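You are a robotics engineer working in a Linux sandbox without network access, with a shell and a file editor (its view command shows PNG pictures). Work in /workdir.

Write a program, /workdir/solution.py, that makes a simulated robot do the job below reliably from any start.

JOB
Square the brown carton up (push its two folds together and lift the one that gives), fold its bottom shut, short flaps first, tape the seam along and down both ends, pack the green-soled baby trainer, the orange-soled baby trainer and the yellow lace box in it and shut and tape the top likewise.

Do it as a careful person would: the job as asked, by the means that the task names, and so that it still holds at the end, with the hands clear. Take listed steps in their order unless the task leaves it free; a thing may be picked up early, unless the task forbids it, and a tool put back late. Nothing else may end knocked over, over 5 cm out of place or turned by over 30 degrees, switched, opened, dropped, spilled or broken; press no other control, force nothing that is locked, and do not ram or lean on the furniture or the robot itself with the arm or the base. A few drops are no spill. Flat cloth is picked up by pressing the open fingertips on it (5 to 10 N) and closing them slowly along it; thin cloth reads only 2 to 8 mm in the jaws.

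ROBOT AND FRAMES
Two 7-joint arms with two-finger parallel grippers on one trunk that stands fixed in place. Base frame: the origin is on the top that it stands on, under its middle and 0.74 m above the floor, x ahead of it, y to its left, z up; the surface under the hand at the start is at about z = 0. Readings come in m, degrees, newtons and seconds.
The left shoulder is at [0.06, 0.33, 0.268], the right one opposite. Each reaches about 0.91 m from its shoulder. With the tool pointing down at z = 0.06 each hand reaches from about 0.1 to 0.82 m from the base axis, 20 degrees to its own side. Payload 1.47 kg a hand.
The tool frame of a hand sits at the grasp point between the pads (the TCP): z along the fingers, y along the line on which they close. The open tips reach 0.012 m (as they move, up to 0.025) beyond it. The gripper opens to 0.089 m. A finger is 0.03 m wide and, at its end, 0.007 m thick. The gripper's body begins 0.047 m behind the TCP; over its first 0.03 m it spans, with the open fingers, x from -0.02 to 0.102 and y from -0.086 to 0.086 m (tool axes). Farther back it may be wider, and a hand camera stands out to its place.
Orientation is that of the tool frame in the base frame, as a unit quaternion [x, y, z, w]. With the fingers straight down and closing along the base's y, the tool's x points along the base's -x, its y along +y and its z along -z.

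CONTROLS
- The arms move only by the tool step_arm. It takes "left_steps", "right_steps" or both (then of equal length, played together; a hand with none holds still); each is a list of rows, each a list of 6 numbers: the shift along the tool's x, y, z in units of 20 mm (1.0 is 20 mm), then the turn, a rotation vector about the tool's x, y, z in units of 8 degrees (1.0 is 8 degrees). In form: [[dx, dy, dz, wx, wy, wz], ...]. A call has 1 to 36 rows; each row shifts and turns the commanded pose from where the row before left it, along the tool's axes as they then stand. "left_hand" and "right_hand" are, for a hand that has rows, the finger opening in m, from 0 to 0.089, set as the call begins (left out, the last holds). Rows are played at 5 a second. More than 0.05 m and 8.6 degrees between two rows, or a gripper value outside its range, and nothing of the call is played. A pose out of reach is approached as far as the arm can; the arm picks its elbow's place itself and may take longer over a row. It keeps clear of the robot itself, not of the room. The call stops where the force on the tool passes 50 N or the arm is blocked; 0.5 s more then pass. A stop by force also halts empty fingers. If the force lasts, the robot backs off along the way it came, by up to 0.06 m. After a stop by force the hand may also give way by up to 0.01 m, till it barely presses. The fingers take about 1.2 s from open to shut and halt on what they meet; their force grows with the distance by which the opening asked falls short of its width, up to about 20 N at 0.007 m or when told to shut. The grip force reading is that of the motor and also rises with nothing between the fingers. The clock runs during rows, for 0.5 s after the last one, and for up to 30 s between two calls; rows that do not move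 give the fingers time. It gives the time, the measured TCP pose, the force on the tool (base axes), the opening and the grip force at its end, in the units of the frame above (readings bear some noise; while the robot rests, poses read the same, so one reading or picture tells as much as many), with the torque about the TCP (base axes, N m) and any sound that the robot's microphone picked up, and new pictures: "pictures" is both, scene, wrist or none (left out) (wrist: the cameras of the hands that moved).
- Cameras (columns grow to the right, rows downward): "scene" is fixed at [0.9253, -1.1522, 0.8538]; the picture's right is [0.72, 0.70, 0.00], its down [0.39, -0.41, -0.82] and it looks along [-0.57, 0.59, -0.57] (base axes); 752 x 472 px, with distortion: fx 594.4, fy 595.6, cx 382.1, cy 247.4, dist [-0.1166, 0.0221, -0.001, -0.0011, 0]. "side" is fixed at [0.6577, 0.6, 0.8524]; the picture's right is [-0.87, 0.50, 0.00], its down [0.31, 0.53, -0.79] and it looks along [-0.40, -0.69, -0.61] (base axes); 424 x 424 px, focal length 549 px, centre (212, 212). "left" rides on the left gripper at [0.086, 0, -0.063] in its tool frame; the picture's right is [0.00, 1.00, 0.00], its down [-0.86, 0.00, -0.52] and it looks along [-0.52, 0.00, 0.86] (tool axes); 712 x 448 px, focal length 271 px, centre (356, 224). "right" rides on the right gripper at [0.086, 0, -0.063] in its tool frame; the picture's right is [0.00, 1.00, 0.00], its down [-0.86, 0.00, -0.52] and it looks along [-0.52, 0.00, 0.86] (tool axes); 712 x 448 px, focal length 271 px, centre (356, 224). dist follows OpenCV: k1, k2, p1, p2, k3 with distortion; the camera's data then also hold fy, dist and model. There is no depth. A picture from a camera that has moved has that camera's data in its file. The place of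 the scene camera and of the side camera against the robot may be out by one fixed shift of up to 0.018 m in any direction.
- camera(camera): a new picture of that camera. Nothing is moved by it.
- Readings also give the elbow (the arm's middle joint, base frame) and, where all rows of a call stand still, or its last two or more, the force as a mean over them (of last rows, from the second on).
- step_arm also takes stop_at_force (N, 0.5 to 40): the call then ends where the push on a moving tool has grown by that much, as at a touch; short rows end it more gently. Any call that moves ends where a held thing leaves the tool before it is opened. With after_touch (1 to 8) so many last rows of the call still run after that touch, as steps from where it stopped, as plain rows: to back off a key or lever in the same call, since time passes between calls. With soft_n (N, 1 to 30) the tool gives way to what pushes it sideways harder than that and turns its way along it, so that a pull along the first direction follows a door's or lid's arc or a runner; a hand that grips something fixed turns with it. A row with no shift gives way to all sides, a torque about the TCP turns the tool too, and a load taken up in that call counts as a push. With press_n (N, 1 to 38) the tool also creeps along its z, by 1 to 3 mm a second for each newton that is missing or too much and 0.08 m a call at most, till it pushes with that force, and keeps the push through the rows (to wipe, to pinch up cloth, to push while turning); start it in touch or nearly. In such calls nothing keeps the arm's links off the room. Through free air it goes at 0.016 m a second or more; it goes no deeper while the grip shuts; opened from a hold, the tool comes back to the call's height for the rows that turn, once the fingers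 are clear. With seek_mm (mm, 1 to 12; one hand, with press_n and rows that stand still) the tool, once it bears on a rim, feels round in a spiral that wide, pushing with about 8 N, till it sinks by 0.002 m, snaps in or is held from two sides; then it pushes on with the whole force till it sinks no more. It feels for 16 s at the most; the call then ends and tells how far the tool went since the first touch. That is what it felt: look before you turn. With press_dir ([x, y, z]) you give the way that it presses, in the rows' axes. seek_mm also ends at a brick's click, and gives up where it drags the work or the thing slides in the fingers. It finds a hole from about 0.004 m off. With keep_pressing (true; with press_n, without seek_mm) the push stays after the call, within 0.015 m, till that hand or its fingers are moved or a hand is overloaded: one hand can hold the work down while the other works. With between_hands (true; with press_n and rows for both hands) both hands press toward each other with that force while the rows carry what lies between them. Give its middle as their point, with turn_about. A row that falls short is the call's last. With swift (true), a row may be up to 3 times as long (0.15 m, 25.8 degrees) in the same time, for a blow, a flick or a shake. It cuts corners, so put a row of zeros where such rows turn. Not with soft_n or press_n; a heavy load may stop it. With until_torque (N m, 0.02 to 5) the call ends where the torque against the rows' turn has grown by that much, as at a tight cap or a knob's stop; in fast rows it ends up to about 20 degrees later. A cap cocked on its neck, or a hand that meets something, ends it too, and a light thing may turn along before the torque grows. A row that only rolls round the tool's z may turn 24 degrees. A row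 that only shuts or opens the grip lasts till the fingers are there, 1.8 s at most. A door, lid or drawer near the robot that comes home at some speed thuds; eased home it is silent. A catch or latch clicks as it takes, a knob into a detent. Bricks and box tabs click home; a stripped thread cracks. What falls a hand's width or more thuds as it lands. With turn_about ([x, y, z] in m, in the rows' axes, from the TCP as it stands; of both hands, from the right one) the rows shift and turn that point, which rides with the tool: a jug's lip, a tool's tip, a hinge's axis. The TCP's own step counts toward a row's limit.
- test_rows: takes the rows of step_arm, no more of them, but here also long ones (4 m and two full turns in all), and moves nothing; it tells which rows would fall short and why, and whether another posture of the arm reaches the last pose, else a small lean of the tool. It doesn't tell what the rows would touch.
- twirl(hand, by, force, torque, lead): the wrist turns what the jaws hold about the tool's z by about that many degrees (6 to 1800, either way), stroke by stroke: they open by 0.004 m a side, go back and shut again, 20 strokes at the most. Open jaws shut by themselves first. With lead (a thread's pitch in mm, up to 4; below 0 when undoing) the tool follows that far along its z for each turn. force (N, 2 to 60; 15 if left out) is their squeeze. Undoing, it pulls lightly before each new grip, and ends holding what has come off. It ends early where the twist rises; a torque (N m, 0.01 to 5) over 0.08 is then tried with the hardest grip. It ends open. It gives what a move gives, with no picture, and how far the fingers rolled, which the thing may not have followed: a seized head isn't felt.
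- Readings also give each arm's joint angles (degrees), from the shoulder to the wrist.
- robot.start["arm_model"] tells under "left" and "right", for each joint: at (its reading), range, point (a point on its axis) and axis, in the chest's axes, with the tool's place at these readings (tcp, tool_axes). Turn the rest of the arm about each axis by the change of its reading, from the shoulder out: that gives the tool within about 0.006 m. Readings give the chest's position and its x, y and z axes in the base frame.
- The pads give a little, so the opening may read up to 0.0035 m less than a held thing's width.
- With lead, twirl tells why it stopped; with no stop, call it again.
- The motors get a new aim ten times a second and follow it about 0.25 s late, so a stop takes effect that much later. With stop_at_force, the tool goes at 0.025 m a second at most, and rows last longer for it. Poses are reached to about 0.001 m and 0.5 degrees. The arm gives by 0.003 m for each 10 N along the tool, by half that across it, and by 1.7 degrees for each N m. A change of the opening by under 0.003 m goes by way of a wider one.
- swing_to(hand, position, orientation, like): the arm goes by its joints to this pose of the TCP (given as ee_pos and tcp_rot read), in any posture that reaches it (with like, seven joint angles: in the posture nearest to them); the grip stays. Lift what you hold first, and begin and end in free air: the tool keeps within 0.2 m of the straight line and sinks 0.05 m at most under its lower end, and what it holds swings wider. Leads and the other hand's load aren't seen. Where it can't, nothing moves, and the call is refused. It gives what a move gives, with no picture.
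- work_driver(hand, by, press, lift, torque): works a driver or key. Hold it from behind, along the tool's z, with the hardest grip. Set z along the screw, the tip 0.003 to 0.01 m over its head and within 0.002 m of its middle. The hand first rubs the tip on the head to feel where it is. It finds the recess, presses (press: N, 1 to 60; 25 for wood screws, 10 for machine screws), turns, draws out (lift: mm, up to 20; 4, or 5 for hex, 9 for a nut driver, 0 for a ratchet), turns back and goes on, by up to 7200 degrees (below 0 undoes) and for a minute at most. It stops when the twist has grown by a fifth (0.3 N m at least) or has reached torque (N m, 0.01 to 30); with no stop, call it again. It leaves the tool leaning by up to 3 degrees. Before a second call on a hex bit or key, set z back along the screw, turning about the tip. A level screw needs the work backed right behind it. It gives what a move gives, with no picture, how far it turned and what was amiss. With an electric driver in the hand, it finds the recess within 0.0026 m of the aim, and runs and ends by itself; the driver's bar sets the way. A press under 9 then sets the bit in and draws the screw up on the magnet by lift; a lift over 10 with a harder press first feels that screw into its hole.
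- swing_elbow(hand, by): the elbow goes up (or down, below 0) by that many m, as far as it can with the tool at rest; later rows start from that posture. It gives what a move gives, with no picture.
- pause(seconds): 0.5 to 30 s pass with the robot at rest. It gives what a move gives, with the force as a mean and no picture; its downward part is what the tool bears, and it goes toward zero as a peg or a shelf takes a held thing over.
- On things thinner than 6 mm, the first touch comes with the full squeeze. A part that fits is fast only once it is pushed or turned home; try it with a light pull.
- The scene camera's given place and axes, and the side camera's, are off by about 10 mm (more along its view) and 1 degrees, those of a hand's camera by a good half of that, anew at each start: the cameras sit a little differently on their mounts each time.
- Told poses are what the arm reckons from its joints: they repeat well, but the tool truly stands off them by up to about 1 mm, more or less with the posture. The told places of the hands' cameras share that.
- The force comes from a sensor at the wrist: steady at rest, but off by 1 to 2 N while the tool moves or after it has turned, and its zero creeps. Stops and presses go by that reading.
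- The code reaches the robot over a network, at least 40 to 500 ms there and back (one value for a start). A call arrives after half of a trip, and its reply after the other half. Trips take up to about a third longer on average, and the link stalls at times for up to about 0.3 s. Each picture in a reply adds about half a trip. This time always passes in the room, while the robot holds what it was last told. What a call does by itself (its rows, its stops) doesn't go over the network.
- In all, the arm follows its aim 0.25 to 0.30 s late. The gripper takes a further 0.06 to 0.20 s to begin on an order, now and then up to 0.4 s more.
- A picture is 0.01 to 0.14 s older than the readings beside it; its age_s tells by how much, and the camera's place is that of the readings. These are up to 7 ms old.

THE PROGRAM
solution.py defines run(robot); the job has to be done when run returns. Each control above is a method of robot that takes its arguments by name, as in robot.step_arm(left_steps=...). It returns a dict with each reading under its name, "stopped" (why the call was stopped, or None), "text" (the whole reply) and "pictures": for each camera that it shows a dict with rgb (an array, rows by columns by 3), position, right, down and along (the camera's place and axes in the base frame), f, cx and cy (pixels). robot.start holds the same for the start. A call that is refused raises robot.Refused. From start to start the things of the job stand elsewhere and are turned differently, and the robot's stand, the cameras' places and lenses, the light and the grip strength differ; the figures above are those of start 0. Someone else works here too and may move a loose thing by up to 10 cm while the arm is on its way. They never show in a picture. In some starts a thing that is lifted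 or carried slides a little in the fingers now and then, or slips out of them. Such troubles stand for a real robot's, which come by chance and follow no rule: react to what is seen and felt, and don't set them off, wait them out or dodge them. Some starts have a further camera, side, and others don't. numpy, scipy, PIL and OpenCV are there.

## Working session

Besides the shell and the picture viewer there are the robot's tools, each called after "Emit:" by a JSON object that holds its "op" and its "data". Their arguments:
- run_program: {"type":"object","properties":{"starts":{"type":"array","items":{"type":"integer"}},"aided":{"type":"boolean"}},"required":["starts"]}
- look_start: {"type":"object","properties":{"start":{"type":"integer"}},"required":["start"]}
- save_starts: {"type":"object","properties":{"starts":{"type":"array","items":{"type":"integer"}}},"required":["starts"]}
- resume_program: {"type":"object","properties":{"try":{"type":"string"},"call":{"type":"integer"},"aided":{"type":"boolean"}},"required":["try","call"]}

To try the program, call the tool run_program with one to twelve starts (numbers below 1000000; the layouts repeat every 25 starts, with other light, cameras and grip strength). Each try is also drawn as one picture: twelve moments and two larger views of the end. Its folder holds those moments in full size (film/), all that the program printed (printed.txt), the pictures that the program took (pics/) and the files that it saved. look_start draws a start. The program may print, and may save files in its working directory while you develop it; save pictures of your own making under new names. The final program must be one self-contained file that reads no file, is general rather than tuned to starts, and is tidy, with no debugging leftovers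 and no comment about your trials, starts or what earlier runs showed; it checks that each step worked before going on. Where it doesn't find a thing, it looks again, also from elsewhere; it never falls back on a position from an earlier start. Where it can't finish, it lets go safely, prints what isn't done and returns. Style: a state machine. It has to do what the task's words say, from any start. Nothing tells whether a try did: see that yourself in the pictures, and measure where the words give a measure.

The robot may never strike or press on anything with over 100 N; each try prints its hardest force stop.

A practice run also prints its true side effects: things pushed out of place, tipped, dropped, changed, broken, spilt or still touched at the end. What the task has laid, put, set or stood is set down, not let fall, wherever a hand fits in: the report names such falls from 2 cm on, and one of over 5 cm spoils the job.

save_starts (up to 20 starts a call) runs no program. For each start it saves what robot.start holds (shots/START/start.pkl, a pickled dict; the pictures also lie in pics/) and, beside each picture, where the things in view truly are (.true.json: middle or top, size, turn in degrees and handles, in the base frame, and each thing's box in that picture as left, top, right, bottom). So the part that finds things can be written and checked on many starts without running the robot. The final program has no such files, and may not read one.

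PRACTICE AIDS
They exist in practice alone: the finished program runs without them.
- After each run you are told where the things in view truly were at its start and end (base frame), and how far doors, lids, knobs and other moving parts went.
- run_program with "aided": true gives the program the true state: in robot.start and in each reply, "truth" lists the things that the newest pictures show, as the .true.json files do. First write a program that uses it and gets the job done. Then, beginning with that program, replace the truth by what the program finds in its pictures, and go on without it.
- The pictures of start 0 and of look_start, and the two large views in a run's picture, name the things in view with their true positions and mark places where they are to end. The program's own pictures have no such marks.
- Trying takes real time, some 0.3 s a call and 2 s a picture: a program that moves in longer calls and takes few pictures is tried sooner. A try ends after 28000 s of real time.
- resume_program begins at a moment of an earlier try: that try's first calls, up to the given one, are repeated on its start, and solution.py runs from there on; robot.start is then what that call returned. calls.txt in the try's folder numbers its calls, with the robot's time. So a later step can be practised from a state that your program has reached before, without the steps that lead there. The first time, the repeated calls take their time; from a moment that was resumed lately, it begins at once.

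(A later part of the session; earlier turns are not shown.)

Emit:
{"op": "run_program", "data": {"starts": [1,3,6,7], "aided": true}}

```text
start 1: the program ran to its end; ended at 1371 s after 596 calls; force stops 1, the hardest at 55 N; side effects: pk gun is still touched; picture: runs/057_start1/film.png
truly, at the start (base frame, m): brown carton middle [0.126, -0.095, 0.002], turned -90.0 degrees; green-soled baby trainer middle [0.217, 0.288, 0.029], turned 122.0 degrees; brown carton inside top [0.086, -0.095, 0.079], turned -90.0 degrees; orange-soled baby trainer middle [0.227, 0.104, 0.029], turned 63.0 degrees; yellow lace box middle [0.1, 0.083, 0.013], turned -81.0 degrees; leaflet middle [0.485, -0.17, 0.133], turned -90.0 degrees; notebook middle [0.501, 0.295, 0.007], turned -10.0 degrees; brown carton left top flap middle [0.206, -0.06, 0.008], turned to 0.0 degrees (shut 90.0, open 0.0); brown carton front top flap middle [0.21, -0.095, 0.002], turned to 0.0 degrees (shut 90.0, open 0.0); brown carton back top flap middle [0.21, -0.245, 0.011], turned to 0.0 degrees (shut 90.0, open 0.0); brown carton left wall middle [0.126, -0.06, 0.008], turned to 2.0 degrees (shut 90.0, open 0.0); brown carton back wall middle [0.126, -0.245, 0.011], turned to 178.0 degrees (shut 90.0, open 0.0)
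truly, at the end (base frame, m): brown carton middle [0.358, -0.037, 0.047], turned -95.0 degrees; green-soled baby trainer middle [0.286, -0.059, 0.036], turned 176.0 degrees; brown carton inside top [0.281, -0.031, 0.008], turned -95.0 degrees; orange-soled baby trainer middle [0.236, -0.005, 0.036], turned 174.0 degrees; yellow lace box middle [0.341, 0.023, 0.02], turned -95.0 degrees; red tape gun middle [-0.113, -0.617, 0.139], turned -3.0 degrees; notebook middle [0.501, 0.295, 0.007], turned -10.0 degrees; brown carton left top flap middle [0.288, 0.039, 0.09], turned to 88.8 degrees (shut 90.0, open 0.0); brown carton left wall middle [0.29, 0.078, 0.047], turned to 87.4 degrees (shut 90.0, open 0.0)
truly, parts that move: brown carton left top flap turns from 90 (shut) to 0 (open) degrees: 0 at the start, 0 to 107.3 on the way, 88.8 at the end; brown carton front top flap turns from 90 (shut) to 0 (open) degrees: 0 at the start, -0.1 to 90.8 on the way, 52.8 at the end; brown carton back top flap turns from 90 (shut) to 0 (open) degrees: 0 at the start, -0.1 to 85.4 on the way, 45 at the end; brown carton left wall turns from 90 (shut) to 0 (open) degrees: 2 at the start, 2 to 135 on the way, 87.4 at the end; brown carton back wall turns from 90 (shut) to 0 (open) degrees: 178 at the start, 45 to 178 on the way, 92.6 at the end; brown carton left bottom flap turns from 90 (shut) to 0 (open) degrees: 0 at the start, 0 to 151.5 on the way, 89.7 at the end; brown carton front bottom flap turns from 90 (shut) to 0 (open) degrees: 0 at the start, 0 to 90.3 on the way, 90 at the end; brown carton back bottom flap turns from 90 (shut) to 0 (open) degrees: 0 at the start, 0 to 90.3 on the way, 90 at the end
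hold_flaps: the work is out of reach for the left and right arm
hold_flaps: a move of the right hand was cut short
hold_flaps: a move of the right hand was cut short
hold_flaps: a move of the right hand was cut short
free_hands: a move of the right hand was cut short
Not done: shut and tape its top

start 3: the program ran to its end; ended at 1190 s after 556 calls; force stops 0; side effects: none; picture: runs/057_start3/film.png
truly, at the start (base frame, m): green-soled baby trainer middle [0.179, 0.233, 0.029], turned -94.0 degrees; brown carton inside top [0.086, -0.095, 0.079], turned -90.0 degrees; orange-soled baby trainer middle [0.146, 0.099, 0.029], turned -170.0 degrees; yellow lace box middle [0.022, 0.17, 0.013], turned 8.0 degrees; leaflet middle [0.485, -0.17, 0.133], turned -90.0 degrees; notebook middle [0.501, 0.295, 0.007], turned -10.0 degrees; brown carton front top flap middle [0.21, -0.095, 0.002], turned to 0.0 degrees (shut 90.0, open 0.0); brown carton left top flap middle [0.206, -0.06, 0.008], turned to 0.0 degrees (shut 90.0, open 0.0); brown carton back top flap middle [0.21, -0.245, 0.011], turned to 0.0 degrees (shut 90.0, open 0.0); brown carton right top flap middle [0.206, -0.28, 0.004], turned to -0.0 degrees (shut 90.0, open 0.0)
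truly, at the end (base frame, m): brown carton middle [0.364, -0.032, 0.047], turned -93.0 degrees; yellow lace box middle [0.345, 0.028, 0.02], turned -93.0 degrees; brown carton left top flap middle [0.292, 0.042, 0.089], turned to 90.0 degrees (shut 90.0, open 0.0); brown carton right top flap middle [0.283, -0.105, 0.089], turned to 90.0 degrees (shut 90.0, open 0.0); brown carton back top flap middle [0.249, -0.033, 0.093], turned to 90.3 degrees (shut 90.0, open 0.0); brown carton front top flap middle [0.326, -0.031, 0.093], turned to 90.3 degrees (shut 90.0, open 0.0); brown carton right wall middle [0.282, -0.143, 0.047], turned to 87.7 degrees (shut 90.0, open 0.0); brown carton left wall middle [0.293, 0.08, 0.047], turned to 87.7 degrees (shut 90.0, open 0.0); brown carton back wall middle [0.211, -0.031, 0.047], turned to 92.3 degrees (shut 90.0, open 0.0); leaflet middle [0.485, -0.17, 0.133], turned -90.0 degrees; brown carton left bottom flap middle [0.292, 0.042, 0.005], turned to 89.7 degrees (shut 90.0, open 0.0); brown carton back bottom flap middle [0.249, -0.033, 0.002], turned to 90.0 degrees (shut 90.0, open 0.0); brown carton front bottom flap middle [0.326, -0.031, 0.002], turned to 90.0 degrees (shut 90.0, open 0.0)
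truly, parts that move: brown carton front top flap turns from 90 (shut) to 0 (open) degrees: 0 at the start, -0.8 to 90.8 on the way, 90.3 at the end; brown carton left top flap turns from 90 (shut) to 0 (open) degrees: 0 at the start, 0 to 108 on the way, 90 at the end; brown carton back top flap turns from 90 (shut) to 0 (open) degrees: 0 at the start, 0 to 90.3 on the way, 90.3 at the end; brown carton right top flap turns from 90 (shut) to 0 (open) degrees: -0 at the start, -0 to 110.9 on the way, 90 at the end; brown carton right wall turns from 90 (shut) to 0 (open) degrees: 2 at the start, 2 to 135 on the way, 87.7 at the end; brown carton back wall turns from 90 (shut) to 0 (open) degrees: 178 at the start, 45 to 178 on the way, 92.3 at the end; brown carton back bottom flap turns from 90 (shut) to 0 (open) degrees: 0 at the start, 0 to 90.3 on the way, 90 at the end; brown carton left wall turns from 90 (shut) to 0 (open) degrees: 2 at the start, 2 to 135 on the way, 87.7 at the end

start 6: the program ran to its end; ended at 420 s after 195 calls; force stops 0; side effects: pk laces is still touched; picture: runs/057_start6/film.png
truly, at the start (base frame, m): green-soled baby trainer middle [0.171, 0.301, 0.029], turned 4.0 degrees; brown carton inside top [0.107, -0.088, 0.079], turned -72.0 degrees; orange-soled baby trainer middle [0.182, 0.148, 0.029], turned -120.0 degrees; yellow lace box middle [0.037, 0.223, 0.013], turned -134.0 degrees; leaflet middle [0.419, -0.164, 0.133], turned -81.0 degrees; notebook middle [0.501, 0.295, 0.007], turned -10.0 degrees; brown carton front top flap middle [0.225, -0.051, 0.002], turned to 0.0 degrees (shut 90.0, open 0.0); brown carton left top flap middle [0.21, -0.019, 0.008], turned to 0.0 degrees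 (shut 90.0, open 0.0); brown carton back top flap middle [0.27, -0.194, 0.011], turned to 0.0 degrees (shut 90.0, open 0.0); brown carton right top flap middle [0.277, -0.229, 0.004], turned to -0.0 degrees (shut 90.0, open 0.0)
truly, at the end (base frame, m): green-soled baby trainer middle [0.461, 0.141, 0.029], turned -91.0 degrees; brown carton inside top [0.107, -0.088, 0.079], turned -72.0 degrees; orange-soled baby trainer middle [0.348, 0.389, 0.029], turned -120.0 degrees; yellow lace box middle [0.046, 0.182, 0.212], turned -135.0 degrees; brown carton left wall middle [0.134, -0.043, 0.008], turned to 2.0 degrees (shut 90.0, open 0.0); brown carton left bottom flap middle [0.058, -0.067, 0.008], turned to 0.0 degrees (shut 90.0, open 0.0); brown carton left top flap middle [0.21, -0.019, 0.008], turned to 0.0 degrees (shut 90.0, open 0.0); leaflet middle [0.419, -0.164, 0.133], turned -81.0 degrees; brown carton front bottom flap middle [0.065, -0.102, 0.002], turned to 0.0 degrees (shut 90.0, open 0.0); red tape gun middle [0.229, -0.497, 0.029], turned 1.0 degrees; brown carton front top flap middle [0.225, -0.051, 0.002], turned to 0.0 degrees (shut 90.0, open 0.0); brown carton right top flap middle [0.277, -0.229, 0.004], turned to -0.0 degrees (shut 90.0, open 0.0); brown carton right wall middle [0.2, -0.253, 0.004], turned to 2.0 degrees (shut 90.0, open 0.0); brown carton back top flap middle [0.27, -0.194, 0.011], turned to 0.0 degrees (shut 90.0, open 0.0); brown carton back wall middle [0.19, -0.22, 0.011], turned to 178.0 degrees (shut 90.0, open 0.0); brown carton right bottom flap middle [0.124, -0.277, 0.004], turned to -0.0 degrees (shut 90.0, open 0.0)
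truly, parts that move: brown carton front top flap turns from 90 (shut) to 0 (open) degrees: 0 at the start, 0 to 0 on the way, 0 at the end; brown carton left top flap turns from 90 (shut) to 0 (open) degrees: 0 at the start, 0 to 0 on the way, 0 at the end; brown carton back top flap turns from 90 (shut) to 0 (open) degrees: 0 at the start, 0 to 0 on the way, 0 at the end; brown carton right top flap turns from 90 (shut) to 0 (open) degrees: -0 at the start, -0 to -0 on the way, -0 at the end; brown carton right wall turns from 90 (shut) to 0 (open) degrees: 2 at the start, 2 to 2 on the way, 2 at the end; brown carton back wall turns from 90 (shut) to 0 (open) degrees: 178 at the start, 178 to 178 on the way, 178 at the end; brown carton right bottom flap turns from 90 (shut) to 0 (open) degrees: -0 at the start, -0 to -0 on the way, -0 at the end; brown carton back bottom flap turns from 90 (shut) to 0 (open) degrees: 0 at the start, 0 to 0 on the way, 0 at the end
clear_bench: a move of the left hand was cut short
clear_bench: a move of the left hand was cut short
clear_bench: a move of the left hand was cut short
clear_bench: the green-soled trainer is not where it was
clear_bench: the work is out of reach for the left arm
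free_hands: the work is out of reach for the left arm
Not done: square the carton up, shut and tape its bottom, pack the lace box, pack the orange-soled trainer, pack the green-soled trainer, shut and tape its top

start 7: the program ran to its end; ended at 1253 s after 532 calls; force stops 0; side effects: none; picture: runs/057_start7/film.png
truly, at the start (base frame, m): brown carton middle [0.226, -0.113, 0.002], turned -100.0 degrees; green-soled baby trainer middle [0.21, 0.31, 0.029], turned -106.0 degrees; brown carton inside top [0.187, -0.106, 0.079], turned -100.0 degrees; orange-soled baby trainer middle [0.248, 0.116, 0.029], turned 115.0 degrees; yellow lace box middle [0.065, 0.165, 0.013], turned 0.0 degrees; leaflet middle [0.49, -0.222, 0.133], turned -91.0 degrees; notebook middle [0.501, 0.295, 0.007], turned -10.0 degrees; brown carton back top flap middle [0.282, -0.275, 0.011], turned to 0.0 degrees (shut 90.0, open 0.0); brown carton back wall middle [0.199, -0.26, 0.011], turned to 178.0 degrees (shut 90.0, open 0.0); brown carton front top flap middle [0.309, -0.128, 0.002], turned to 0.0 degrees (shut 90.0, open 0.0); brown carton left top flap middle [0.311, -0.093, 0.008], turned to 0.0 degrees (shut 90.0, open 0.0); pen pot middle [0.501, -0.635, 0.049], turned -90.0 degrees; red tape gun middle [0.164, -0.539, 0.029], turned 29.0 degrees; brown carton left wall middle [0.232, -0.078, 0.008], turned to 2.0 degrees (shut 90.0, open 0.0); brown carton back bottom flap middle [0.117, -0.245, 0.011], turned to 0.0 degrees (shut 90.0, open 0.0); brown carton left bottom flap middle [0.154, -0.064, 0.008], turned to 0.0 degrees (shut 90.0, open 0.0)
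truly, at the end (base frame, m): brown carton middle [0.369, -0.026, 0.047], turned -90.0 degrees; green-soled baby trainer middle [0.3, -0.051, 0.036], turned -179.0 degrees; brown carton inside top [0.292, -0.026, 0.008], turned -90.0 degrees; orange-soled baby trainer middle [0.246, -0.004, 0.036], turned 176.0 degrees; brown carton left top flap middle [0.294, 0.045, 0.089], turned to 90.0 degrees (shut 90.0, open 0.0); brown carton right top flap middle [0.291, -0.102, 0.089], turned to 90.0 degrees (shut 90.0, open 0.0); brown carton back top flap middle [0.254, -0.031, 0.093], turned to 90.3 degrees (shut 90.0, open 0.0); brown carton front top flap middle [0.331, -0.026, 0.093], turned to 90.3 degrees (shut 90.0, open 0.0); brown carton left wall middle [0.292, 0.083, 0.047], turned to 87.7 degrees (shut 90.0, open 0.0); brown carton right wall middle [0.293, -0.14, 0.047], turned to 87.7 degrees (shut 90.0, open 0.0); brown carton back wall middle [0.216, -0.031, 0.047], turned to 92.3 degrees (shut 90.0, open 0.0); leaflet middle [0.49, -0.222, 0.133], turned -91.0 degrees; brown carton left bottom flap middle [0.294, 0.045, 0.005], turned to 89.7 degrees (shut 90.0, open 0.0); brown carton back bottom flap middle [0.254, -0.031, 0.002], turned to 90.0 degrees (shut 90.0, open 0.0); brown carton front bottom flap middle [0.331, -0.026, 0.002], turned to 90.0 degrees (shut 90.0, open 0.0)
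truly, parts that move: brown carton back top flap turns from 90 (shut) to 0 (open) degrees: 0 at the start, -0.7 to 90.3 on the way, 90.3 at the end; brown carton back wall turns from 90 (shut) to 0 (open) degrees: 178 at the start, 45 to 178 on the way, 92.3 at the end; brown carton front top flap turns from 90 (shut) to 0 (open) degrees: 0 at the start, -0.3 to 90.8 on the way, 90.3 at the end; brown carton left top flap turns from 90 (shut) to 0 (open) degrees: 0 at the start, -0.4 to 107.3 on the way, 90 at the end; brown carton left wall turns from 90 (shut) to 0 (open) degrees: 2 at the start, 2 to 135 on the way, 87.7 at the end; brown carton back bottom flap turns from 90 (shut) to 0 (open) degrees: 0 at the start, 0 to 90.3 on the way, 90 at the end; brown carton left bottom flap turns from 90 (shut) to 0 (open) degrees: 0 at the start, 0 to 150.1 on the way, 89.7 at the end; brown carton front bottom flap turns from 90 (shut) to 0 (open) degrees: 0 at the start, 0 to 90.3 on the way, 90 at the end
```

```bash
cd /workdir; ./mk; cp solution.py tmp/sol_057.py; R=057_start1 N=45 W=250 ./lg 'EXC|SEE|off|REF|plan|reach|force|block|== (hold|take|free|back|look|weigh)'; R=057_start6 N=40 W=230 ./lg '^==|EXC|SEE|off|REF|plan|reach|heard|force|block'
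```

```text
# runs/057_start1
== take_gun t=910 call 408
== hold_flaps t=948 call 422
    plan hold_flaps inf
EXC ['hold_flaps', 'ready'] the work is out of reach for the left and right arm
== back_off t=951 call 423
== free_hands t=959 call 424
== weigh_up t=975 call 430
== look_again t=975 call 430
== take_gun t=1003 call 450
== hold_flaps t=1044 call 463
    plan hold_flaps 17.6 mut 22 | l 7,30,100,101,138,-69,-140 o/r 93,32 lim 26 | r -12,-25,11,110,27,124,5 o/r 92,82 lim 46
  467 sw l 540,-91,554 F 1,-5,0 w0 |  off -15,-1,67,100,85,-10,-98 got -10,-2,61,101,81,-10,-94 from -5,-44,0,132,-0,92,-5
  472 st r 292,99,434 F 0,0,-5 w22 |  right hand out of reach, approached as far as the arm can: row 23 (row 23: the arm would meet the other arm; short by 0.01 m and 0.0 degrees)
EXC ['hold_flaps', 'follow'] a move of the right hand was cut short
== back_off t=1067 call 472
  473 st l 153,-61,335 F -0,0,-0 w0 | r 291,83,538 F -0,0,-4 w22 |  right hand out of reach, approached as far as the arm can: row 23 (row 23: the arm is stretched; short by 0.006 m and 0.0 degrees)
== free_hands t=1072 call 473
  477 sw l 216,150,917 F 1,-3,-0 w0 |  off 2,-7,82,15,123,-70,-133 got 4,-6,91,16,112,-71,-132 from -15,28,142,67,91,-22,-75
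  478 sw l 263,121,965 F 1,-4,0 w0 |  off 4,-23,47,61,101,-39,-115 got -26,-32,36,52,167,-28,-152 from 4,-6,91,16,112,-71,-132
  1093 REFUSED swing_to it found no way there; nothing moved
  483 sw r 345,-86,475 F 0,0,-4 w22 |  off -35,-2,60,77,21,120,47 got -19,-2,45,78,21,119,48 from -2,17,53,50,15,125,63
== weigh_up t=1115 call 490
== look_again t=1115 call 490
  1115 REFUSED swing_to it found no way there; nothing moved
== take_gun t=1144 call 511
== hold_flaps t=1185 call 524
    plan hold_flaps 17.7 mut 22 | l 7,30,100,101,138,-70,-140 o/r 93,32 lim 25 | r -12,-25,11,110,27,124,5 o/r 92,92 lim 46
  533 st r 293,99,434 F 0,0,-4 w22 |  right hand out of reach, approached as far as the arm can: row 23 (row 23: the arm would meet the other arm; short by 0.009 m and 0.0 degrees)
EXC ['hold_flaps', 'follow'] a move of the right hand was cut short
== back_off t=1208 call 533
  534 st l 153,-61,334 F 0,-0,0 w0 | r 291,84,538 F 0,-0,-4 w22 |  right hand out of reach, approached as far as the arm can: row 23 (row 23: the arm is stretched; short by 0.006 m and 0.0 degrees)
== free_hands t=1214 call 534
== weigh_up t=1248 call 544
== look_again t=1248 call 544
== take_gun t=1276 call 564
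== hold_flaps t=1317 call 577
    plan hold_flaps 17.6 mut 22 | l 7,29,100,101,138,-69,-140 o/r 93,32 lim 26 | r -12,-25,11,110,27,124,5 o/r 92,83 lim 46
  586 st r 292,98,434 F -0,-0,-4 w22 |  right hand out of reach, approached as far as the arm can: row 23 (row 23: the arm would meet the other arm; short by 0.01 m and 0.0 degrees)
EXC ['hold_flaps', 'follow'] a move of the right hand was cut short
== back_off t=1341 call 586
  587 st l 153,-62,334 F 0,0,0 w0 | r 290,83,538 F 0,0,-4 w22 |  right hand out of reach, approached as far as the arm can: row 23 (row 23: the arm is stretched; short by 0.006 m and 0.0 degrees)
== free_hands t=1346 call 587
  593 st r -162,-632,237 F 0,0,-1 w22 |  stopped in row 27 (right hand): the force on the tool passed its limit at 55 N (the readings are from after the stop); the command
EXC ['free_hands', 'lay_gun_down', 'follow'] a move of the right hand was cut short
== weigh_up t=1371 call 593
# runs/057_start6
    plan pick 7.5 mut 280 | l 30,-32,32,162,-6,85,150 o/r 51,29 lim 9
    SEE green-  NO s0.36 q0.00 e 0,0,0  
EXC ['clear_bench', 'set_aside', 'pick', 'spot'] the green-soled trainer is not where it was
== back_off t=223 call 109
== free_hands t=230 call 110
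== weigh_up t=230 call 110
== look_again t=230 call 110
== clear_bench t=253 call 129
    plan pick 7.5 mut 279 | l 30,-32,33,162,-6,85,150 o/r 52,30 lim 9
    SEE green-  461,141 2 s0.73 q0.68 e 0,-0,3  
== clear_bench t=291 call 141
  145 sw l 401,342,594 F 0,0,-1 w0 |  off 110,0,-112,50,0,130,0 got 87,-0,-89,50,-0,130,0 from 48,-10,17,89,-33,86,66
  146 sw l 401,342,594 F 0,-0,-0 w0 |  off 110,0,-112,50,0,130,0 got 87,-1,-88,50,-1,130,1 from 87,-0,-89,50,-0,130,0
  148 sw l 400,342,594 F 0,-0,-1 w0 |  off 110,0,-112,50,0,130,0 got 93,0,-96,50,0,130,-0 from 94,-5,-88,47,-5,132,4
  150 sw l 400,342,594 F 0,-0,-0 w0 |  off 110,0,-112,50,0,130,0 got 92,1,-97,50,2,130,-2 from 92,1,-97,50,2,130,-2
  151 sw l 297,336,664 F 0,-0,-0 w0 |  off 141,16,-144,50,-14,134,-39 got 134,18,-142,50,-11,133,-42 from 92,1,-97,50,2,130,-2
  152 sw l 401,342,593 F 0,-0,-0 w0 |  off 110,0,-112,50,0,130,0 got 124,0,-126,50,0,130,0 from 134,18,-142,50,-11,133,-42
  154 sw l 401,342,594 F 0,-0,-0 w0 |  off 110,0,-112,50,0,130,0 got 124,0,-127,50,0,130,-0 from 124,0,-127,50,0,130,-0
  155 sw l 401,342,594 F 0,-0,-0 w0 |  off 110,0,-112,50,0,130,0 got 124,0,-127,50,0,130,-0 from 124,0,-127,50,0,130,-0
  157 sw l 401,342,593 F 0,-0,-0 w0 |  off 110,0,-112,50,0,130,0 got 123,0,-126,50,1,130,-0 from 127,-4,-124,46,-2,132,2
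  159 sw l 401,341,593 F 0,0,-0 w0 |  off 110,0,-112,50,0,130,0 got 123,0,-126,50,1,130,-0 from 123,0,-126,50,1,130,-0
  160 sw l 286,357,670 F 0,-0,-0 w0 |  off 156,16,-158,50,-15,133,-38 got 146,17,-154,51,-11,133,-42 from 123,0,-126,50,1,130,-0
    plan pick 5.7 mut 281 | l 133,-38,-15,165,-15,82,-5 o/r 65,26 lim 10
    plan pick 8.9 mut 281 | l -47,38,165,165,-15,82,-5 o/r 58,26 lim 10
    plan pick 12.8 mut 261 | l -161,-102,-67,157,-48,130,55 o/r 70,24 lim 5
  372 REFUSED swing_to it found no way there; nothing moved
  373 REFUSED swing_to it found no way there; nothing moved
  375 REFUSED swing_to it found no way there; nothing moved
    plan lay_down 5.3 mut 265 | l 155,56,-106,160,30,51,-105 o/r 89,26 lim 20
    plan lay_down 10.9 mut 275 | l 48,11,4,135,143,-52,140 o/r 121,26 lim 19
    plan lay_down 12.5 mut 330 | l -161,22,-158,160,-28,50,-60 o/r 91,26 lim 6
EXC ['clear_bench', 'set_aside', 'lay_down', 'ready_alone', 'ready'] the work is out of reach for the left arm
== back_off t=394 call 191
== free_hands t=420 call 192
    plan lay_down 5.2 mut 265 | l 155,56,-106,160,30,51,-105 o/r 89,26 lim 20
    plan lay_down 10.7 mut 275 | l 48,11,4,135,143,-52,140 o/r 121,26 lim 19
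    plan lay_down 12.3 mut 330 | l -128,21,169,159,-41,57,-50 o/r 92,26 lim 6
EXC ['free_hands', 'lay_down', 'ready_alone', 'ready'] the work is out of reach for the left arm
== weigh_up t=420 call 192
== give_up t=420 call 192
```

View /workdir/runs/057_start3/film.png

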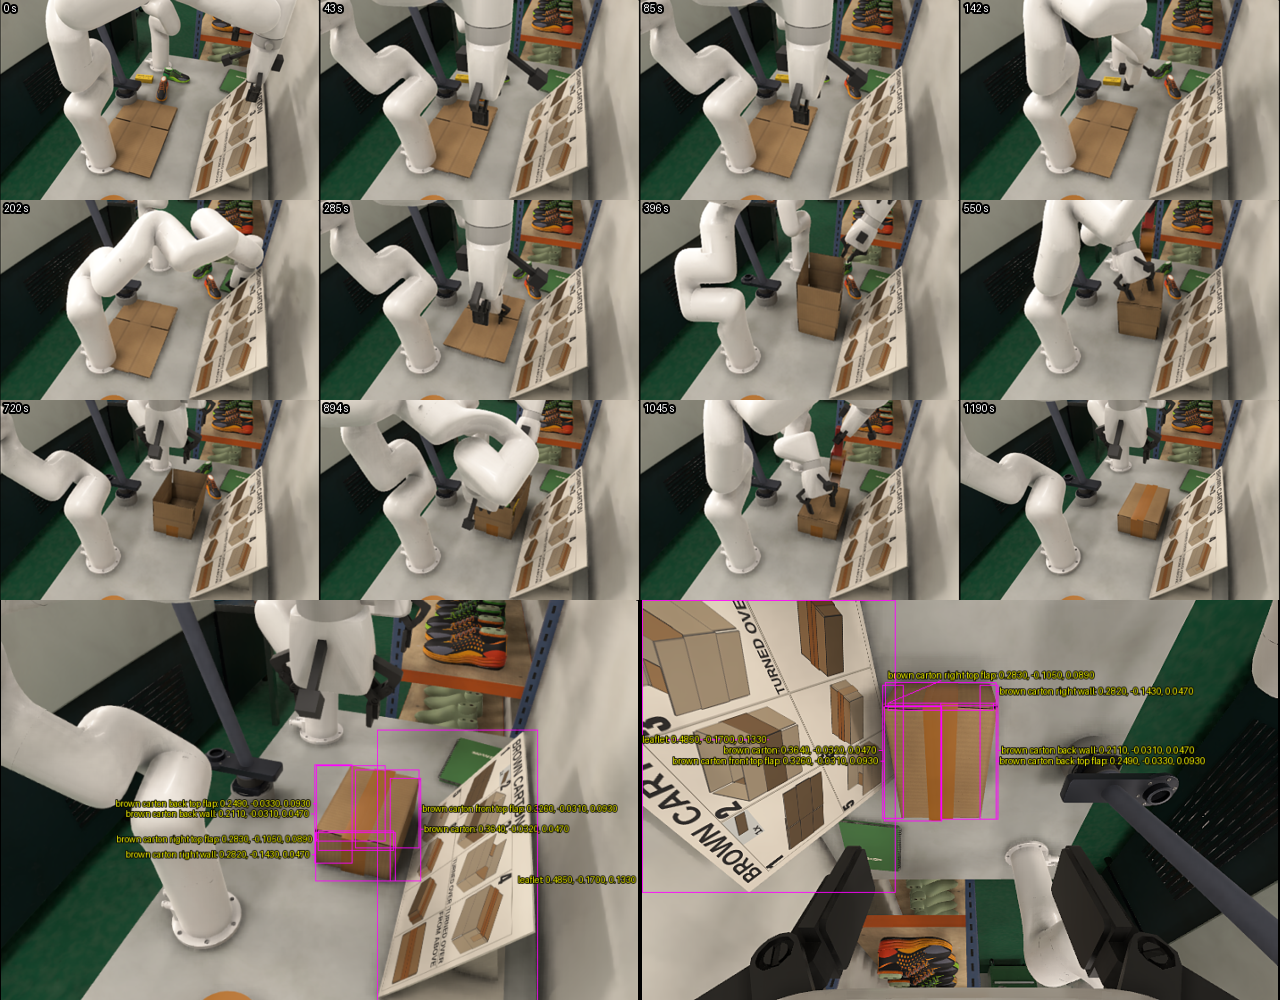

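```bash
cd /workdir && R=057_start6 N=400 W=260 ./lg '^==|EXC|SEE|REF|plan|reach|heard|force|block' | head -32; R=057_start1 N=400 W=150 ./lg '^==|see|SEE' | grep -v '^== clear' | head -60
```

```text
# runs/057_start6
== survey t=0 call 0
== clear_bench t=29 call 21
    SEE orange  195,141 -29 s0.59 q0.69 e 15,1,1  
== clear_bench t=62 call 35
    plan pick 7.6 mut 280 | l 30,-32,33,162,-6,85,150 o/r 51,30 lim 9
  38 st l 175,268,89 F -0,0,1 w79 |  left hand out of reach, approached as far as the arm can: row 5 (row 5: the arm would meet the robot's body; short by 0.005 m and 0.0 degrees)
EXC ['clear_bench', 'set_aside', 'pick', 'follow'] a move of the left hand was cut short
== back_off t=73 call 38
== free_hands t=80 call 39
== weigh_up t=80 call 39
== look_again t=80 call 39
== clear_bench t=104 call 58
    plan pick 7.4 mut 279 | l 30,-32,33,162,-6,85,150 o/r 52,30 lim 9
  62 st l 174,267,90 F -0,-0,0 w79 |  left hand out of reach, approached as far as the arm can: row 5 (row 5: the arm would meet the robot's body; short by 0.006 m and 0.0 degrees)
EXC ['clear_bench', 'set_aside', 'pick', 'follow'] a move of the left hand was cut short
== back_off t=124 call 62
== free_hands t=130 call 63
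== weigh_up t=130 call 63
== look_again t=130 call 63
== clear_bench t=154 call 82
    plan pick 7.4 mut 279 | l 30,-32,33,162,-6,85,150 o/r 52,30 lim 9
  86 st l 175,268,89 F 0,0,0 w79 |  left hand out of reach, approached as far as the arm can: row 5 (row 5: the arm would meet the robot's body; short by 0.005 m and 0.0 degrees)
EXC ['clear_bench', 'set_aside', 'pick', 'follow'] a move of the left hand was cut short
== back_off t=174 call 86
== free_hands t=181 call 87
== weigh_up t=181 call 87
== look_again t=181 call 87
== clear_bench t=205 call 106
    plan pick 7.5 mut 280 | l 30,-32,32,162,-6,85,150 o/r 51,29 lim 9
    SEE green-  NO s0.36 q0.00 e 0,0,0  
EXC ['clear_bench', 'set_aside', 'pick', 'spot'] the green-soled trainer is not where it was
# runs/057_start1
== survey t=0 call 0
    see carton flat 126,-97 -0 s0.83 q0.95 e 0,-2,-0  
    see tape g  163,-532 10 s0.97 q0.94 e 2,-6,-0  
    see lace b  99,82 99 s0.91 q1.00 e 1,-1,-0  
    see orange  227,103 154 s0.71 q0.94 e -1,1,1  
    see green-  216,286 -147 s0.76 q0.97 e 2,1,1  
    see leaflet 7,-1,-0
    see orange  228,104 155 s0.74 q0.79 e -1,-0,2  
    see orange  399,358 89 s0.73 q0.63 e -3,0,-2  
    see lace b  118,105 -80 s0.94 q1.00 e -0,-1,-0  
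    see lace b  118,105 -80 s0.95 q1.00 e -0,-1,-0  
    see lace b  339,200 -60 s0.95 q1.00 e 0,-1,0  
== ease_leaflet_back t=117 call 59
== place_sheet t=117 call 59
    see carton flat 127,-99 -0 s0.78 q0.89 e 1,-4,-0  
== place_sheet t=169 call 84
    see carton flat 233,-6 -4 s0.80 q0.95 e 0,-3,0  
== place_sheet t=195 call 96
    see carton flat 235,-1 -2 s0.80 q0.94 e 0,-3,-0  
== square_up t=202 call 101
== stand_up t=260 call 122
    see carton lying 233,-37 -2 s0.91 q0.93 e 0,-1,0 -5 
== fold_short_flaps t=301 call 139
    see carton inverted 272,-35 6 s0.89 q0.72 e 1,-1,0 -7,1,3,-1,0 
== fold_long_flaps t=335 call 154
    see carton inverted 272,-38 5 s0.88 q0.83 e 1,-1,0 -2,-0,2,0,0 
== take_gun t=359 call 165
    see carton inverted 273,-37 8 s0.90 q0.87 e 1,-1,0 -2,0,-3,0,-3 
    see tape g  160,-532 10 s0.98 q1.00 e -1,-6,0  
== hold_flaps t=389 call 178
== tape_first_end t=439 call 199
== tape_seam t=472 call 218
== tape_last_end t=514 call 235
== put_gun_back t=546 call 252
    see tape g  158,-534 10 s0.97 q1.00 e -1,-5,0  
== check_seam t=576 call 263
    see carton inverted 272,-36 7 s0.98 q0.94 e 1,-1,0 -3,-0,16,0,2 
== lay_on_side t=589 call 269
    see carton inverted 272,-36 7 s0.97 q0.94 e 1,-1,0 -3,0,5,0,0 
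== set_upright t=616 call 282
    see carton on its side 272,-40 1 s0.95 q0.93 e -1,-4,0 3 
== pack t=643 call 294
    see carton upright 272,-36 -3 s0.90 q0.86 e 0,-1,0 2,-1,2,-0,2 
    see lace b  339,200 -60 s0.95 q1.00 e 0,-1,0  
    see inside lace b True s0.94 58,61,20 0
== pack t=695 call 316
    see carton upright 275,-36 -3 s0.91 q0.85 e 0,-1,0 2,-0,2,0,2 
    SEE orange  398,364 93 s0.63 q0.56 e 3,1,2  
    see inside orange True s0.52 -46,32,36 0
== pack t=759 call 345
    see carton upright 279,-36 -4 s0.88 q0.85 e 0,-1,0 2,-1,2,-0,2 
    see green-  214,287 -148 s0.78 q0.82 e 3,-1,-0  
    see inside green- True s0.71 5,-20,36 0
== pack t=814 call 367
== fold_short_flaps t=814 call 367
    see carton upright 279,-32 -6 s0.88 q0.90 e 1,-1,-0 2,-0,0,0,1 
== pin_short_flaps t=847 call 380
    see carton upright 279,-33 -6 s0.83 q0.94 e 1,-1,0 2,-0,1,0,1 
== fold_last_flap t=895 call 403
```

```bash
cd /workdir && sed -n '/== take_gun t=910/,/== back_off/p' runs/057_start1/log.txt | cut -c1-150; sed -n '/== clear_bench t=291/,/plan lay_down/p' runs/057_start6/log.txt | grep -v ' sw ' | cut -c1-150; R=057_start[37] N=400 W=200 ./lg 'EXC|SEE|off|REF|plan|reach|force|block'
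```

```text
== take_gun t=910 call 408
  412 st l 255,99,370 F 0,-1,0 w89 | r 255,-169,369 F 0,0,0 w89 | 
    see carton upright 282,-35 -5 s0.95 q1.00 e 1,-1,0 2,-0,7,0,-2 
  415 st r 255,-169,369 F -0,-0,0 w55 | 
    see tape g  158,-533 10 s0.99 q1.00 e -1,-5,0  
  420 st r 50,-565,30 F -0,0,0 w55 | 
  421 st r 50,-565,30 F -0,-0,0 w22 | 
  422 st r -45,-643,344 F 0,-0,-4 w22 | 
== hold_flaps t=948 call 422
  423 st l 310,352,358 F -0,-2,0 w0 | 
    plan hold_flaps inf
EXC ['hold_flaps', 'ready'] the work is out of reach for the left and right arm
== back_off t=951 call 423
== clear_bench t=291 call 141
  142 st l 426,140,145 F 0,0,-0 w0 | r 308,-352,358 F -0,0,0 w0 | 
  165 st r 47,213,61 F 0,1,0 w0 | 
  166 st r 46,213,48 F 0,-0,1 w0 |  touch
  167 st r 46,213,48 F 0,-1,4 w0 | 
  168 st r 147,119,46 F 0,0,-0 w0 | 
  169 st r 146,120,136 F 0,0,-0 w0 | 
    see lace b  43,218 45 s0.90 q1.00 e 1,-2,0  
  177 st l 175,130,240 F 0,-0,-0 w66 | 
    plan pick 5.7 mut 281 | l 133,-38,-15,165,-15,82,-5 o/r 65,26 lim 10
    plan pick 8.9 mut 281 | l -47,38,165,165,-15,82,-5 o/r 58,26 lim 10
    plan pick 12.8 mut 261 | l -161,-102,-67,157,-48,130,55 o/r 70,24 lim 5
  372 REFUSED swing_to it found no way there; nothing moved
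      left -17,-62,2,117,20,94,33 -> -65,-68,-19,81,23,108,26 own 139,135,131,126,122 room 87,62,41,61,40 mut 394,381,363,320,281 z 546,610,663,704,73
  373 REFUSED swing_to it found no way there; nothing moved
      left -42,-64,-9,99,22,101,29 -> -65,-68,-19,81,23,108,26 own 130,128,126,124,122 room 41,46,61,61,40 mut 360,339,318,299,281 z 663,685,704,719,7
  375 REFUSED swing_to it found no way there; nothing moved
      left -53,-66,-14,90,23,105,27 -> -65,-68,-19,81,23,108,26 own 126,125,124,123,122 room 61,72,61,50,40 mut 319,309,299,290,281 z 703,711,719,725,
    see lace b  47,218 45 s0.87 q1.00 e -2,1,0  
  189 st l 30,201,28 F 2,-1,1 w66 | 
  190 st l 30,200,29 F 2,-1,2 w39 | 
  191 st l 30,200,98 F 2,-1,1 w39 | 
    plan lay_down 5.3 mut 265 | l 155,56,-106,160,30,51,-105 o/r 89,26 lim 20
# runs/057_start3
    SEE orange  148,94 -78 s0.65 q0.78 e 5,1,2  
    SEE orange  383,184 -58 s0.63 q0.68 e 4,3,3  
  37 sw l 401,342,594 F 0,0,-0 w79 |  off 110,0,-112,50,0,130,0 got 50,-0,-52,50,0,130,0 from 9,-3,9,119,1,87,-50
  38 sw l 401,342,594 F 0,0,0 w79 |  off 110,0,-112,50,0,130,0 got 50,-0,-52,50,0,130,0 from 50,-0,-52,50,0,130,0
  40 sw l 401,342,593 F -0,0,0 w79 |  off 110,0,-112,50,0,130,0 got 80,-1,-80,50,-2,130,1 from 6,13,-29,30,22,140,-5
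  42 sw l 401,342,593 F -0,0,-0 w79 |  off 110,0,-112,50,0,130,0 got 80,-1,-80,50,-2,130,1 from 80,-1,-80,50,-2,130,1
  43 sw l 313,328,656 F -0,0,0 w79 |  off 135,15,-135,50,-16,133,-38 got 129,17,-134,50,-12,133,-40 from 80,-1,-80,50,-2,130,1
  44 sw l 401,341,594 F 0,0,0 w79 |  off 110,0,-112,50,0,130,0 got 117,1,-120,51,1,130,-0 from 129,17,-134,50,-12,133,-40
  76 sw l 401,342,594 F -0,0,-0 w0 |  off 110,0,-112,50,0,130,0 got 86,-0,-87,50,-0,130,1 from -1,-15,17,146,14,82,87
  77 sw l 401,341,594 F 0,0,0 w0 |  off 110,0,-112,50,0,130,0 got 85,-0,-87,50,-0,130,0 from 86,-0,-87,50,-0,130,1
  79 sw l 401,342,593 F 0,0,0 w0 |  off 110,0,-112,50,0,130,0 got 92,-0,-94,50,-0,130,0 from 94,-4,-89,46,-5,132,4
  81 sw l 401,342,593 F 0,1,0 w0 |  off 110,0,-112,50,0,130,0 got 92,-0,-94,50,-0,130,0 from 92,-0,-94,50,-0,130,0
  82 sw l 302,334,662 F -0,0,0 w0 |  off 141,16,-142,50,-15,133,-38 got 134,18,-141,50,-11,132,-41 from 92,-0,-94,50,-0,130,0
  83 sw l 401,342,594 F -0,0,0 w0 |  off 110,0,-112,50,0,130,0 got 124,0,-126,50,0,130,-0 from 134,18,-141,50,-11,132,-41
  85 sw l 401,342,594 F -0,0,0 w0 |  off 110,0,-112,50,0,130,0 got 124,1,-126,50,0,130,-1 from 124,1,-126,50,0,130,-1
  86 sw l 401,342,594 F -0,0,-0 w0 |  off 110,0,-112,50,0,130,0 got 124,1,-126,50,0,130,-1 from 124,1,-126,50,0,130,-1
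  88 sw l 401,342,594 F 0,1,0 w0 |  off 110,0,-112,50,0,130,0 got 123,-0,-124,50,-0,130,0 from 127,-4,-123,45,-3,132,3
  90 sw l 401,342,594 F 0,0,0 w0 |  off 110,0,-112,50,0,130,0 got 123,-0,-124,50,-0,130,0 from 123,-0,-124,50,-0,130,0
  91 sw l 288,356,670 F 0,0,-0 w0 |  off 156,16,-157,50,-15,134,-38 got 147,17,-154,50,-11,133,-41 from 123,-0,-124,50,-0,130,0
    plan pick 3.4 mut 42 | r 20,35,74,117,-40,59,105 o/r 152,26 lim 62
  114 sw r 401,-342,594 F 0,0,0 w89 |  off 110,0,-112,50,0,130,0 got 97,0,-99,50,0,130,0 from 29,-49,0,135,11,89,119
  115 sw r 401,-342,594 F 0,0,0 w89 |  off 110,0,-112,50,0,130,0 got 97,0,-99,50,0,130,0 from 97,0,-99,50,0,130,0
  117 sw r 401,-342,594 F 0,0,0 w89 |  off 110,0,-112,50,0,130,0 got 89,-0,-90,50,-0,130,0 from 40,16,-63,31,10,138,-10
  119 sw r 400,-342,594 F 0,0,0 w89 |  off 110,0,-112,50,0,130,0 got 88,-0,-90,50,-0,130,0 from 87,1,-92,48,2,132,-1
  120 sw r 305,-333,661 F 0,-0,-0 w89 |  off 139,16,-140,50,-15,134,-38 got 132,17,-139,50,-12,133,-41 from 88,-0,-90,50,-0,130,0
  121 sw r 401,-342,594 F 0,0,0 w89 |  off 110,0,-112,50,0,130,0 got 122,-0,-124,50,-0,130,0 from 132,17,-139,50,-12,133,-41
  123 sw r 401,-342,594 F 0,0,0 w89 |  off 110,0,-112,50,0,130,0 got 122,-0,-124,50,0,130,0 from 122,-0,-124,50,0,130,0
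  124 sw r 401,-342,594 F 0,0,-0 w89 |  off 110,0,-112,50,0,130,0 got 122,-0,-124,50,0,130,0 from 122,-0,-124,50,0,130,0
    plan square_up 7.7 mut 134 | l 159,78,-111,161,66,85,85 o/r 76,29 lim 14 | r 110,-51,-73,152,140,-56,-105 o/r 93,55 lim 26
    plan tip_over 6.6 mut 174 | l 18,-49,21,157,27,63,110 o/r 70,64 lim 16 | r 149,82,-143,159,50,99,75 o/r 72,51 lim 12
    plan fold_long_flaps 11.3 mut 28 | l 26,-18,3,126,31,67,115 o/r 121,31 lim 36 | r 29,-79,11,159,31,79,115 o/r 66,76 lim 14
    plan hold_flaps 10.0 mut 43 | l 46,11,42,91,163,-63,-150 o/r 104,37 lim 12 | r -31,-11,31,82,27,138,0 o/r 65,49 lim 40
  352 sw l 522,136,202 F 0,0,-1 w39 |  off 29,-2,-9,128,15,39,69 got 19,-2,1,128,15,40,69 from 11,11,10,128,9,39,105
  353 sw l 477,114,196 F 0,0,-0 w39 |  off 33,-3,-10,128,16,48,58 got 21,-3,2,128,17,48,57 from 19,-2,1,128,15,40,69
    SEE inside orange False s0.32 -47,33,36 0
    SEE inside green- False s0.29 4,-23,36 0
    plan pin_short_flaps 8.5 mut 29 | l 45,-6,-15,125,31,62,100 o/r 118,45 lim 34 | r 58,-20,-0,142,-0,57,-115 o/r 110,79 lim 30
    plan fold_last_flap 5.8 mut 57 | r 132,-78,-44,160,-67,76,-145 o/r 55,73 lim 14
    plan hold_flaps 9.9 mut 38 | l 5,24,96,100,144,-67,-145 o/r 98,47 lim 28 | r -10,-22,11,108,27,123,5 o/r 93,67 lim 49
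# runs/057_start7
    SEE green-  219,308 -15 s0.59 q0.89 e 9,0,1  
    SEE green-  359,302 60 s0.67 q0.91 e 10,1,1  
  50 sw l 401,342,594 F -0,0,0 w0 |  off 110,0,-112,50,0,130,0 got 73,1,-76,50,1,130,-1 from 6,-5,-13,67,24,126,22
  51 sw l 401,342,593 F 0,0,0 w0 |  off 110,0,-112,50,0,130,0 got 73,1,-76,50,1,130,-1 from 73,1,-76,50,1,130,-1
  52 sw l 388,340,613 F 0,-1,-0 w0 |  off 85,-3,-81,46,-3,132,2 got 74,-1,-75,46,0,132,-1 from 73,1,-76,50,1,130,-1
  53 sw l 401,342,594 F -0,0,0 w0 |  off 110,0,-112,50,0,130,0 got 73,0,-75,50,0,130,0 from 74,-1,-75,46,0,132,-1
  55 sw l 401,342,594 F 0,0,0 w0 |  off 110,0,-112,50,0,130,0 got 73,0,-75,50,-0,130,0 from 74,-1,-74,49,-1,131,1
  86 sw r 401,-342,594 F 0,-0,0 w89 |  off 110,0,-112,50,0,130,0 got 95,0,-97,50,0,130,0 from 22,-50,4,135,14,90,115
  87 sw r 401,-342,594 F 0,-0,0 w89 |  off 110,0,-112,50,0,130,0 got 95,0,-97,50,0,130,0 from 95,0,-97,50,0,130,0
  89 sw r 401,-342,593 F 0,-0,0 w89 |  off 110,0,-112,50,0,130,0 got 89,0,-91,50,0,130,0 from 42,14,-61,33,7,137,-9
  91 sw r 401,-342,594 F -0,0,0 w89 |  off 110,0,-112,50,0,130,0 got 90,0,-92,50,0,130,0 from 92,-1,-90,48,-3,132,1
  92 sw r 302,-333,662 F 0,0,0 w89 |  off 140,16,-141,50,-15,134,-38 got 133,18,-140,50,-11,133,-41 from 90,0,-92,50,0,130,0
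  93 sw r 400,-342,593 F 0,-0,0 w89 |  off 110,0,-112,50,0,130,0 got 123,0,-126,50,0,130,-0 from 133,18,-140,50,-11,133,-41
  95 sw r 400,-342,593 F -0,0,0 w89 |  off 110,0,-112,50,0,130,0 got 123,1,-126,50,1,130,-0 from 123,1,-126,50,1,130,-0
  96 sw r 400,-342,593 F 0,-0,0 w89 |  off 110,0,-112,50,0,130,0 got 123,1,-126,50,1,130,-0 from 123,1,-126,50,1,130,-0
    plan square_up 7.5 mut 134 | l 159,77,-111,161,66,85,85 o/r 77,27 lim 15 | r 110,-51,-73,152,140,-56,-105 o/r 95,55 lim 26
    plan tip_over 6.6 mut 175 | l 18,-49,21,157,27,63,110 o/r 70,64 lim 16 | r 149,82,-144,159,49,98,75 o/r 71,53 lim 12
    plan fold_long_flaps 11.3 mut 28 | l 25,-18,3,126,31,67,115 o/r 121,32 lim 36 | r 23,-80,13,159,35,82,110 o/r 63,61 lim 15
    plan hold_flaps 10.7 mut 43 | l 49,11,39,90,163,-63,-150 o/r 104,39 lim 12 | r -74,39,122,85,4,126,45 o/r 79,40 lim 27
  358 sw l 259,2,248 F -0,-0,-1 w42 |  off 54,-4,-2,116,11,85,-45 got 46,-4,6,117,12,84,-46 from 45,-16,8,107,-3,91,-35
  397 sw r 257,-185,203 F -1,1,1 w20 |  off 72,1,-67,135,31,103,95 got 63,0,-59,135,30,103,95 from 22,-49,4,134,14,90,115
    plan pin_short_flaps 8.4 mut 29 | l 32,-7,-3,126,32,62,100 o/r 117,75 lim 33 | r 64,-20,-6,142,-2,58,-115 o/r 110,80 lim 30
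    plan fold_last_flap 6.4 mut 59 | r 137,-85,-46,160,-70,83,-145 o/r 54,76 lim 14
    plan hold_flaps 7.7 mut 43 | l 11,17,83,97,153,-64,-150 o/r 103,53 lim 22 | r -2,-18,6,104,24,122,5 o/r 95,33 lim 54
```

```bash
cd /workdir && for s in 1 3 7; do echo "# $s"; grep -v ' sw ' runs/057_start$s/log.txt | sed -n '1,/== place_sheet/p' | grep -E 'lace|w0 ' | cut -c1-120; done
```

```text
# 1
    see lace b  99,82 99 s0.91 q1.00 e 1,-1,-0  
  37 st l 399,345,144 F 0,0,-0 w0 | r 310,-352,358 F 0,0,-0 w0 | 
  39 st l 109,78,64 F -0,1,0 w0 | 
  40 st l 108,78,50 F 0,0,1 w0 |  touch
  41 st l 108,78,49 F -1,2,6 w0 | 
  42 st l 146,125,49 F -0,-4,6 w0 | 
  43 st l 145,128,137 F 0,0,-0 w0 | 
    see lace b  118,105 -80 s0.94 q1.00 e -0,-1,-0  
    see lace b  118,105 -80 s0.95 q1.00 e -0,-1,-0  
    see lace b  339,200 -60 s0.95 q1.00 e 0,-1,0  
== place_sheet t=117 call 59
# 3
    see lace b  23,170 -172 s0.90 q1.00 e 1,-1,0  
  58 st l 401,342,594 F 0,0,0 w0 | r 298,315,144 F 0,0,-0 w0 | 
  63 st r 31,163,64 F 2,2,0 w0 | 
  64 st r 30,163,50 F -0,-0,1 w0 |  touch
  65 st r 30,163,50 F -1,0,4 w0 | 
  66 st r 143,123,48 F -0,0,-0 w0 | 
  67 st r 143,122,138 F -0,0,-0 w0 | 
    see lace b  70,161 9 s0.93 q1.00 e 0,-0,0  
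    see lace b  70,161 9 s0.93 q1.00 e -0,0,0  
    see lace b  500,120 90 s0.94 q1.00 e 1,-0,-0  
== place_sheet t=207 call 106
# 7
    see lace b  65,165 0 s0.91 q1.00 e -0,-0,0  
  48 st l 362,304,144 F 0,0,0 w0 | r 309,-352,357 F 0,-1,0 w0 | 
  60 st r 75,161,64 F 1,-0,0 w0 | 
  61 st r 75,162,50 F -0,-0,1 w0 |  touch
  62 st r 75,162,50 F 1,-1,4 w0 | 
  63 st r 145,127,50 F -2,0,5 w0 | 
  64 st r 144,126,138 F -0,-0,0 w0 | 
    see lace b  111,147 180 s0.95 q1.00 e 0,0,1  
    see lace b  109,148 179 s0.94 q1.00 e -2,1,0  
    see lace b  520,121 -90 s0.93 q1.00 e -0,0,-0  
== place_sheet t=171 call 80
```

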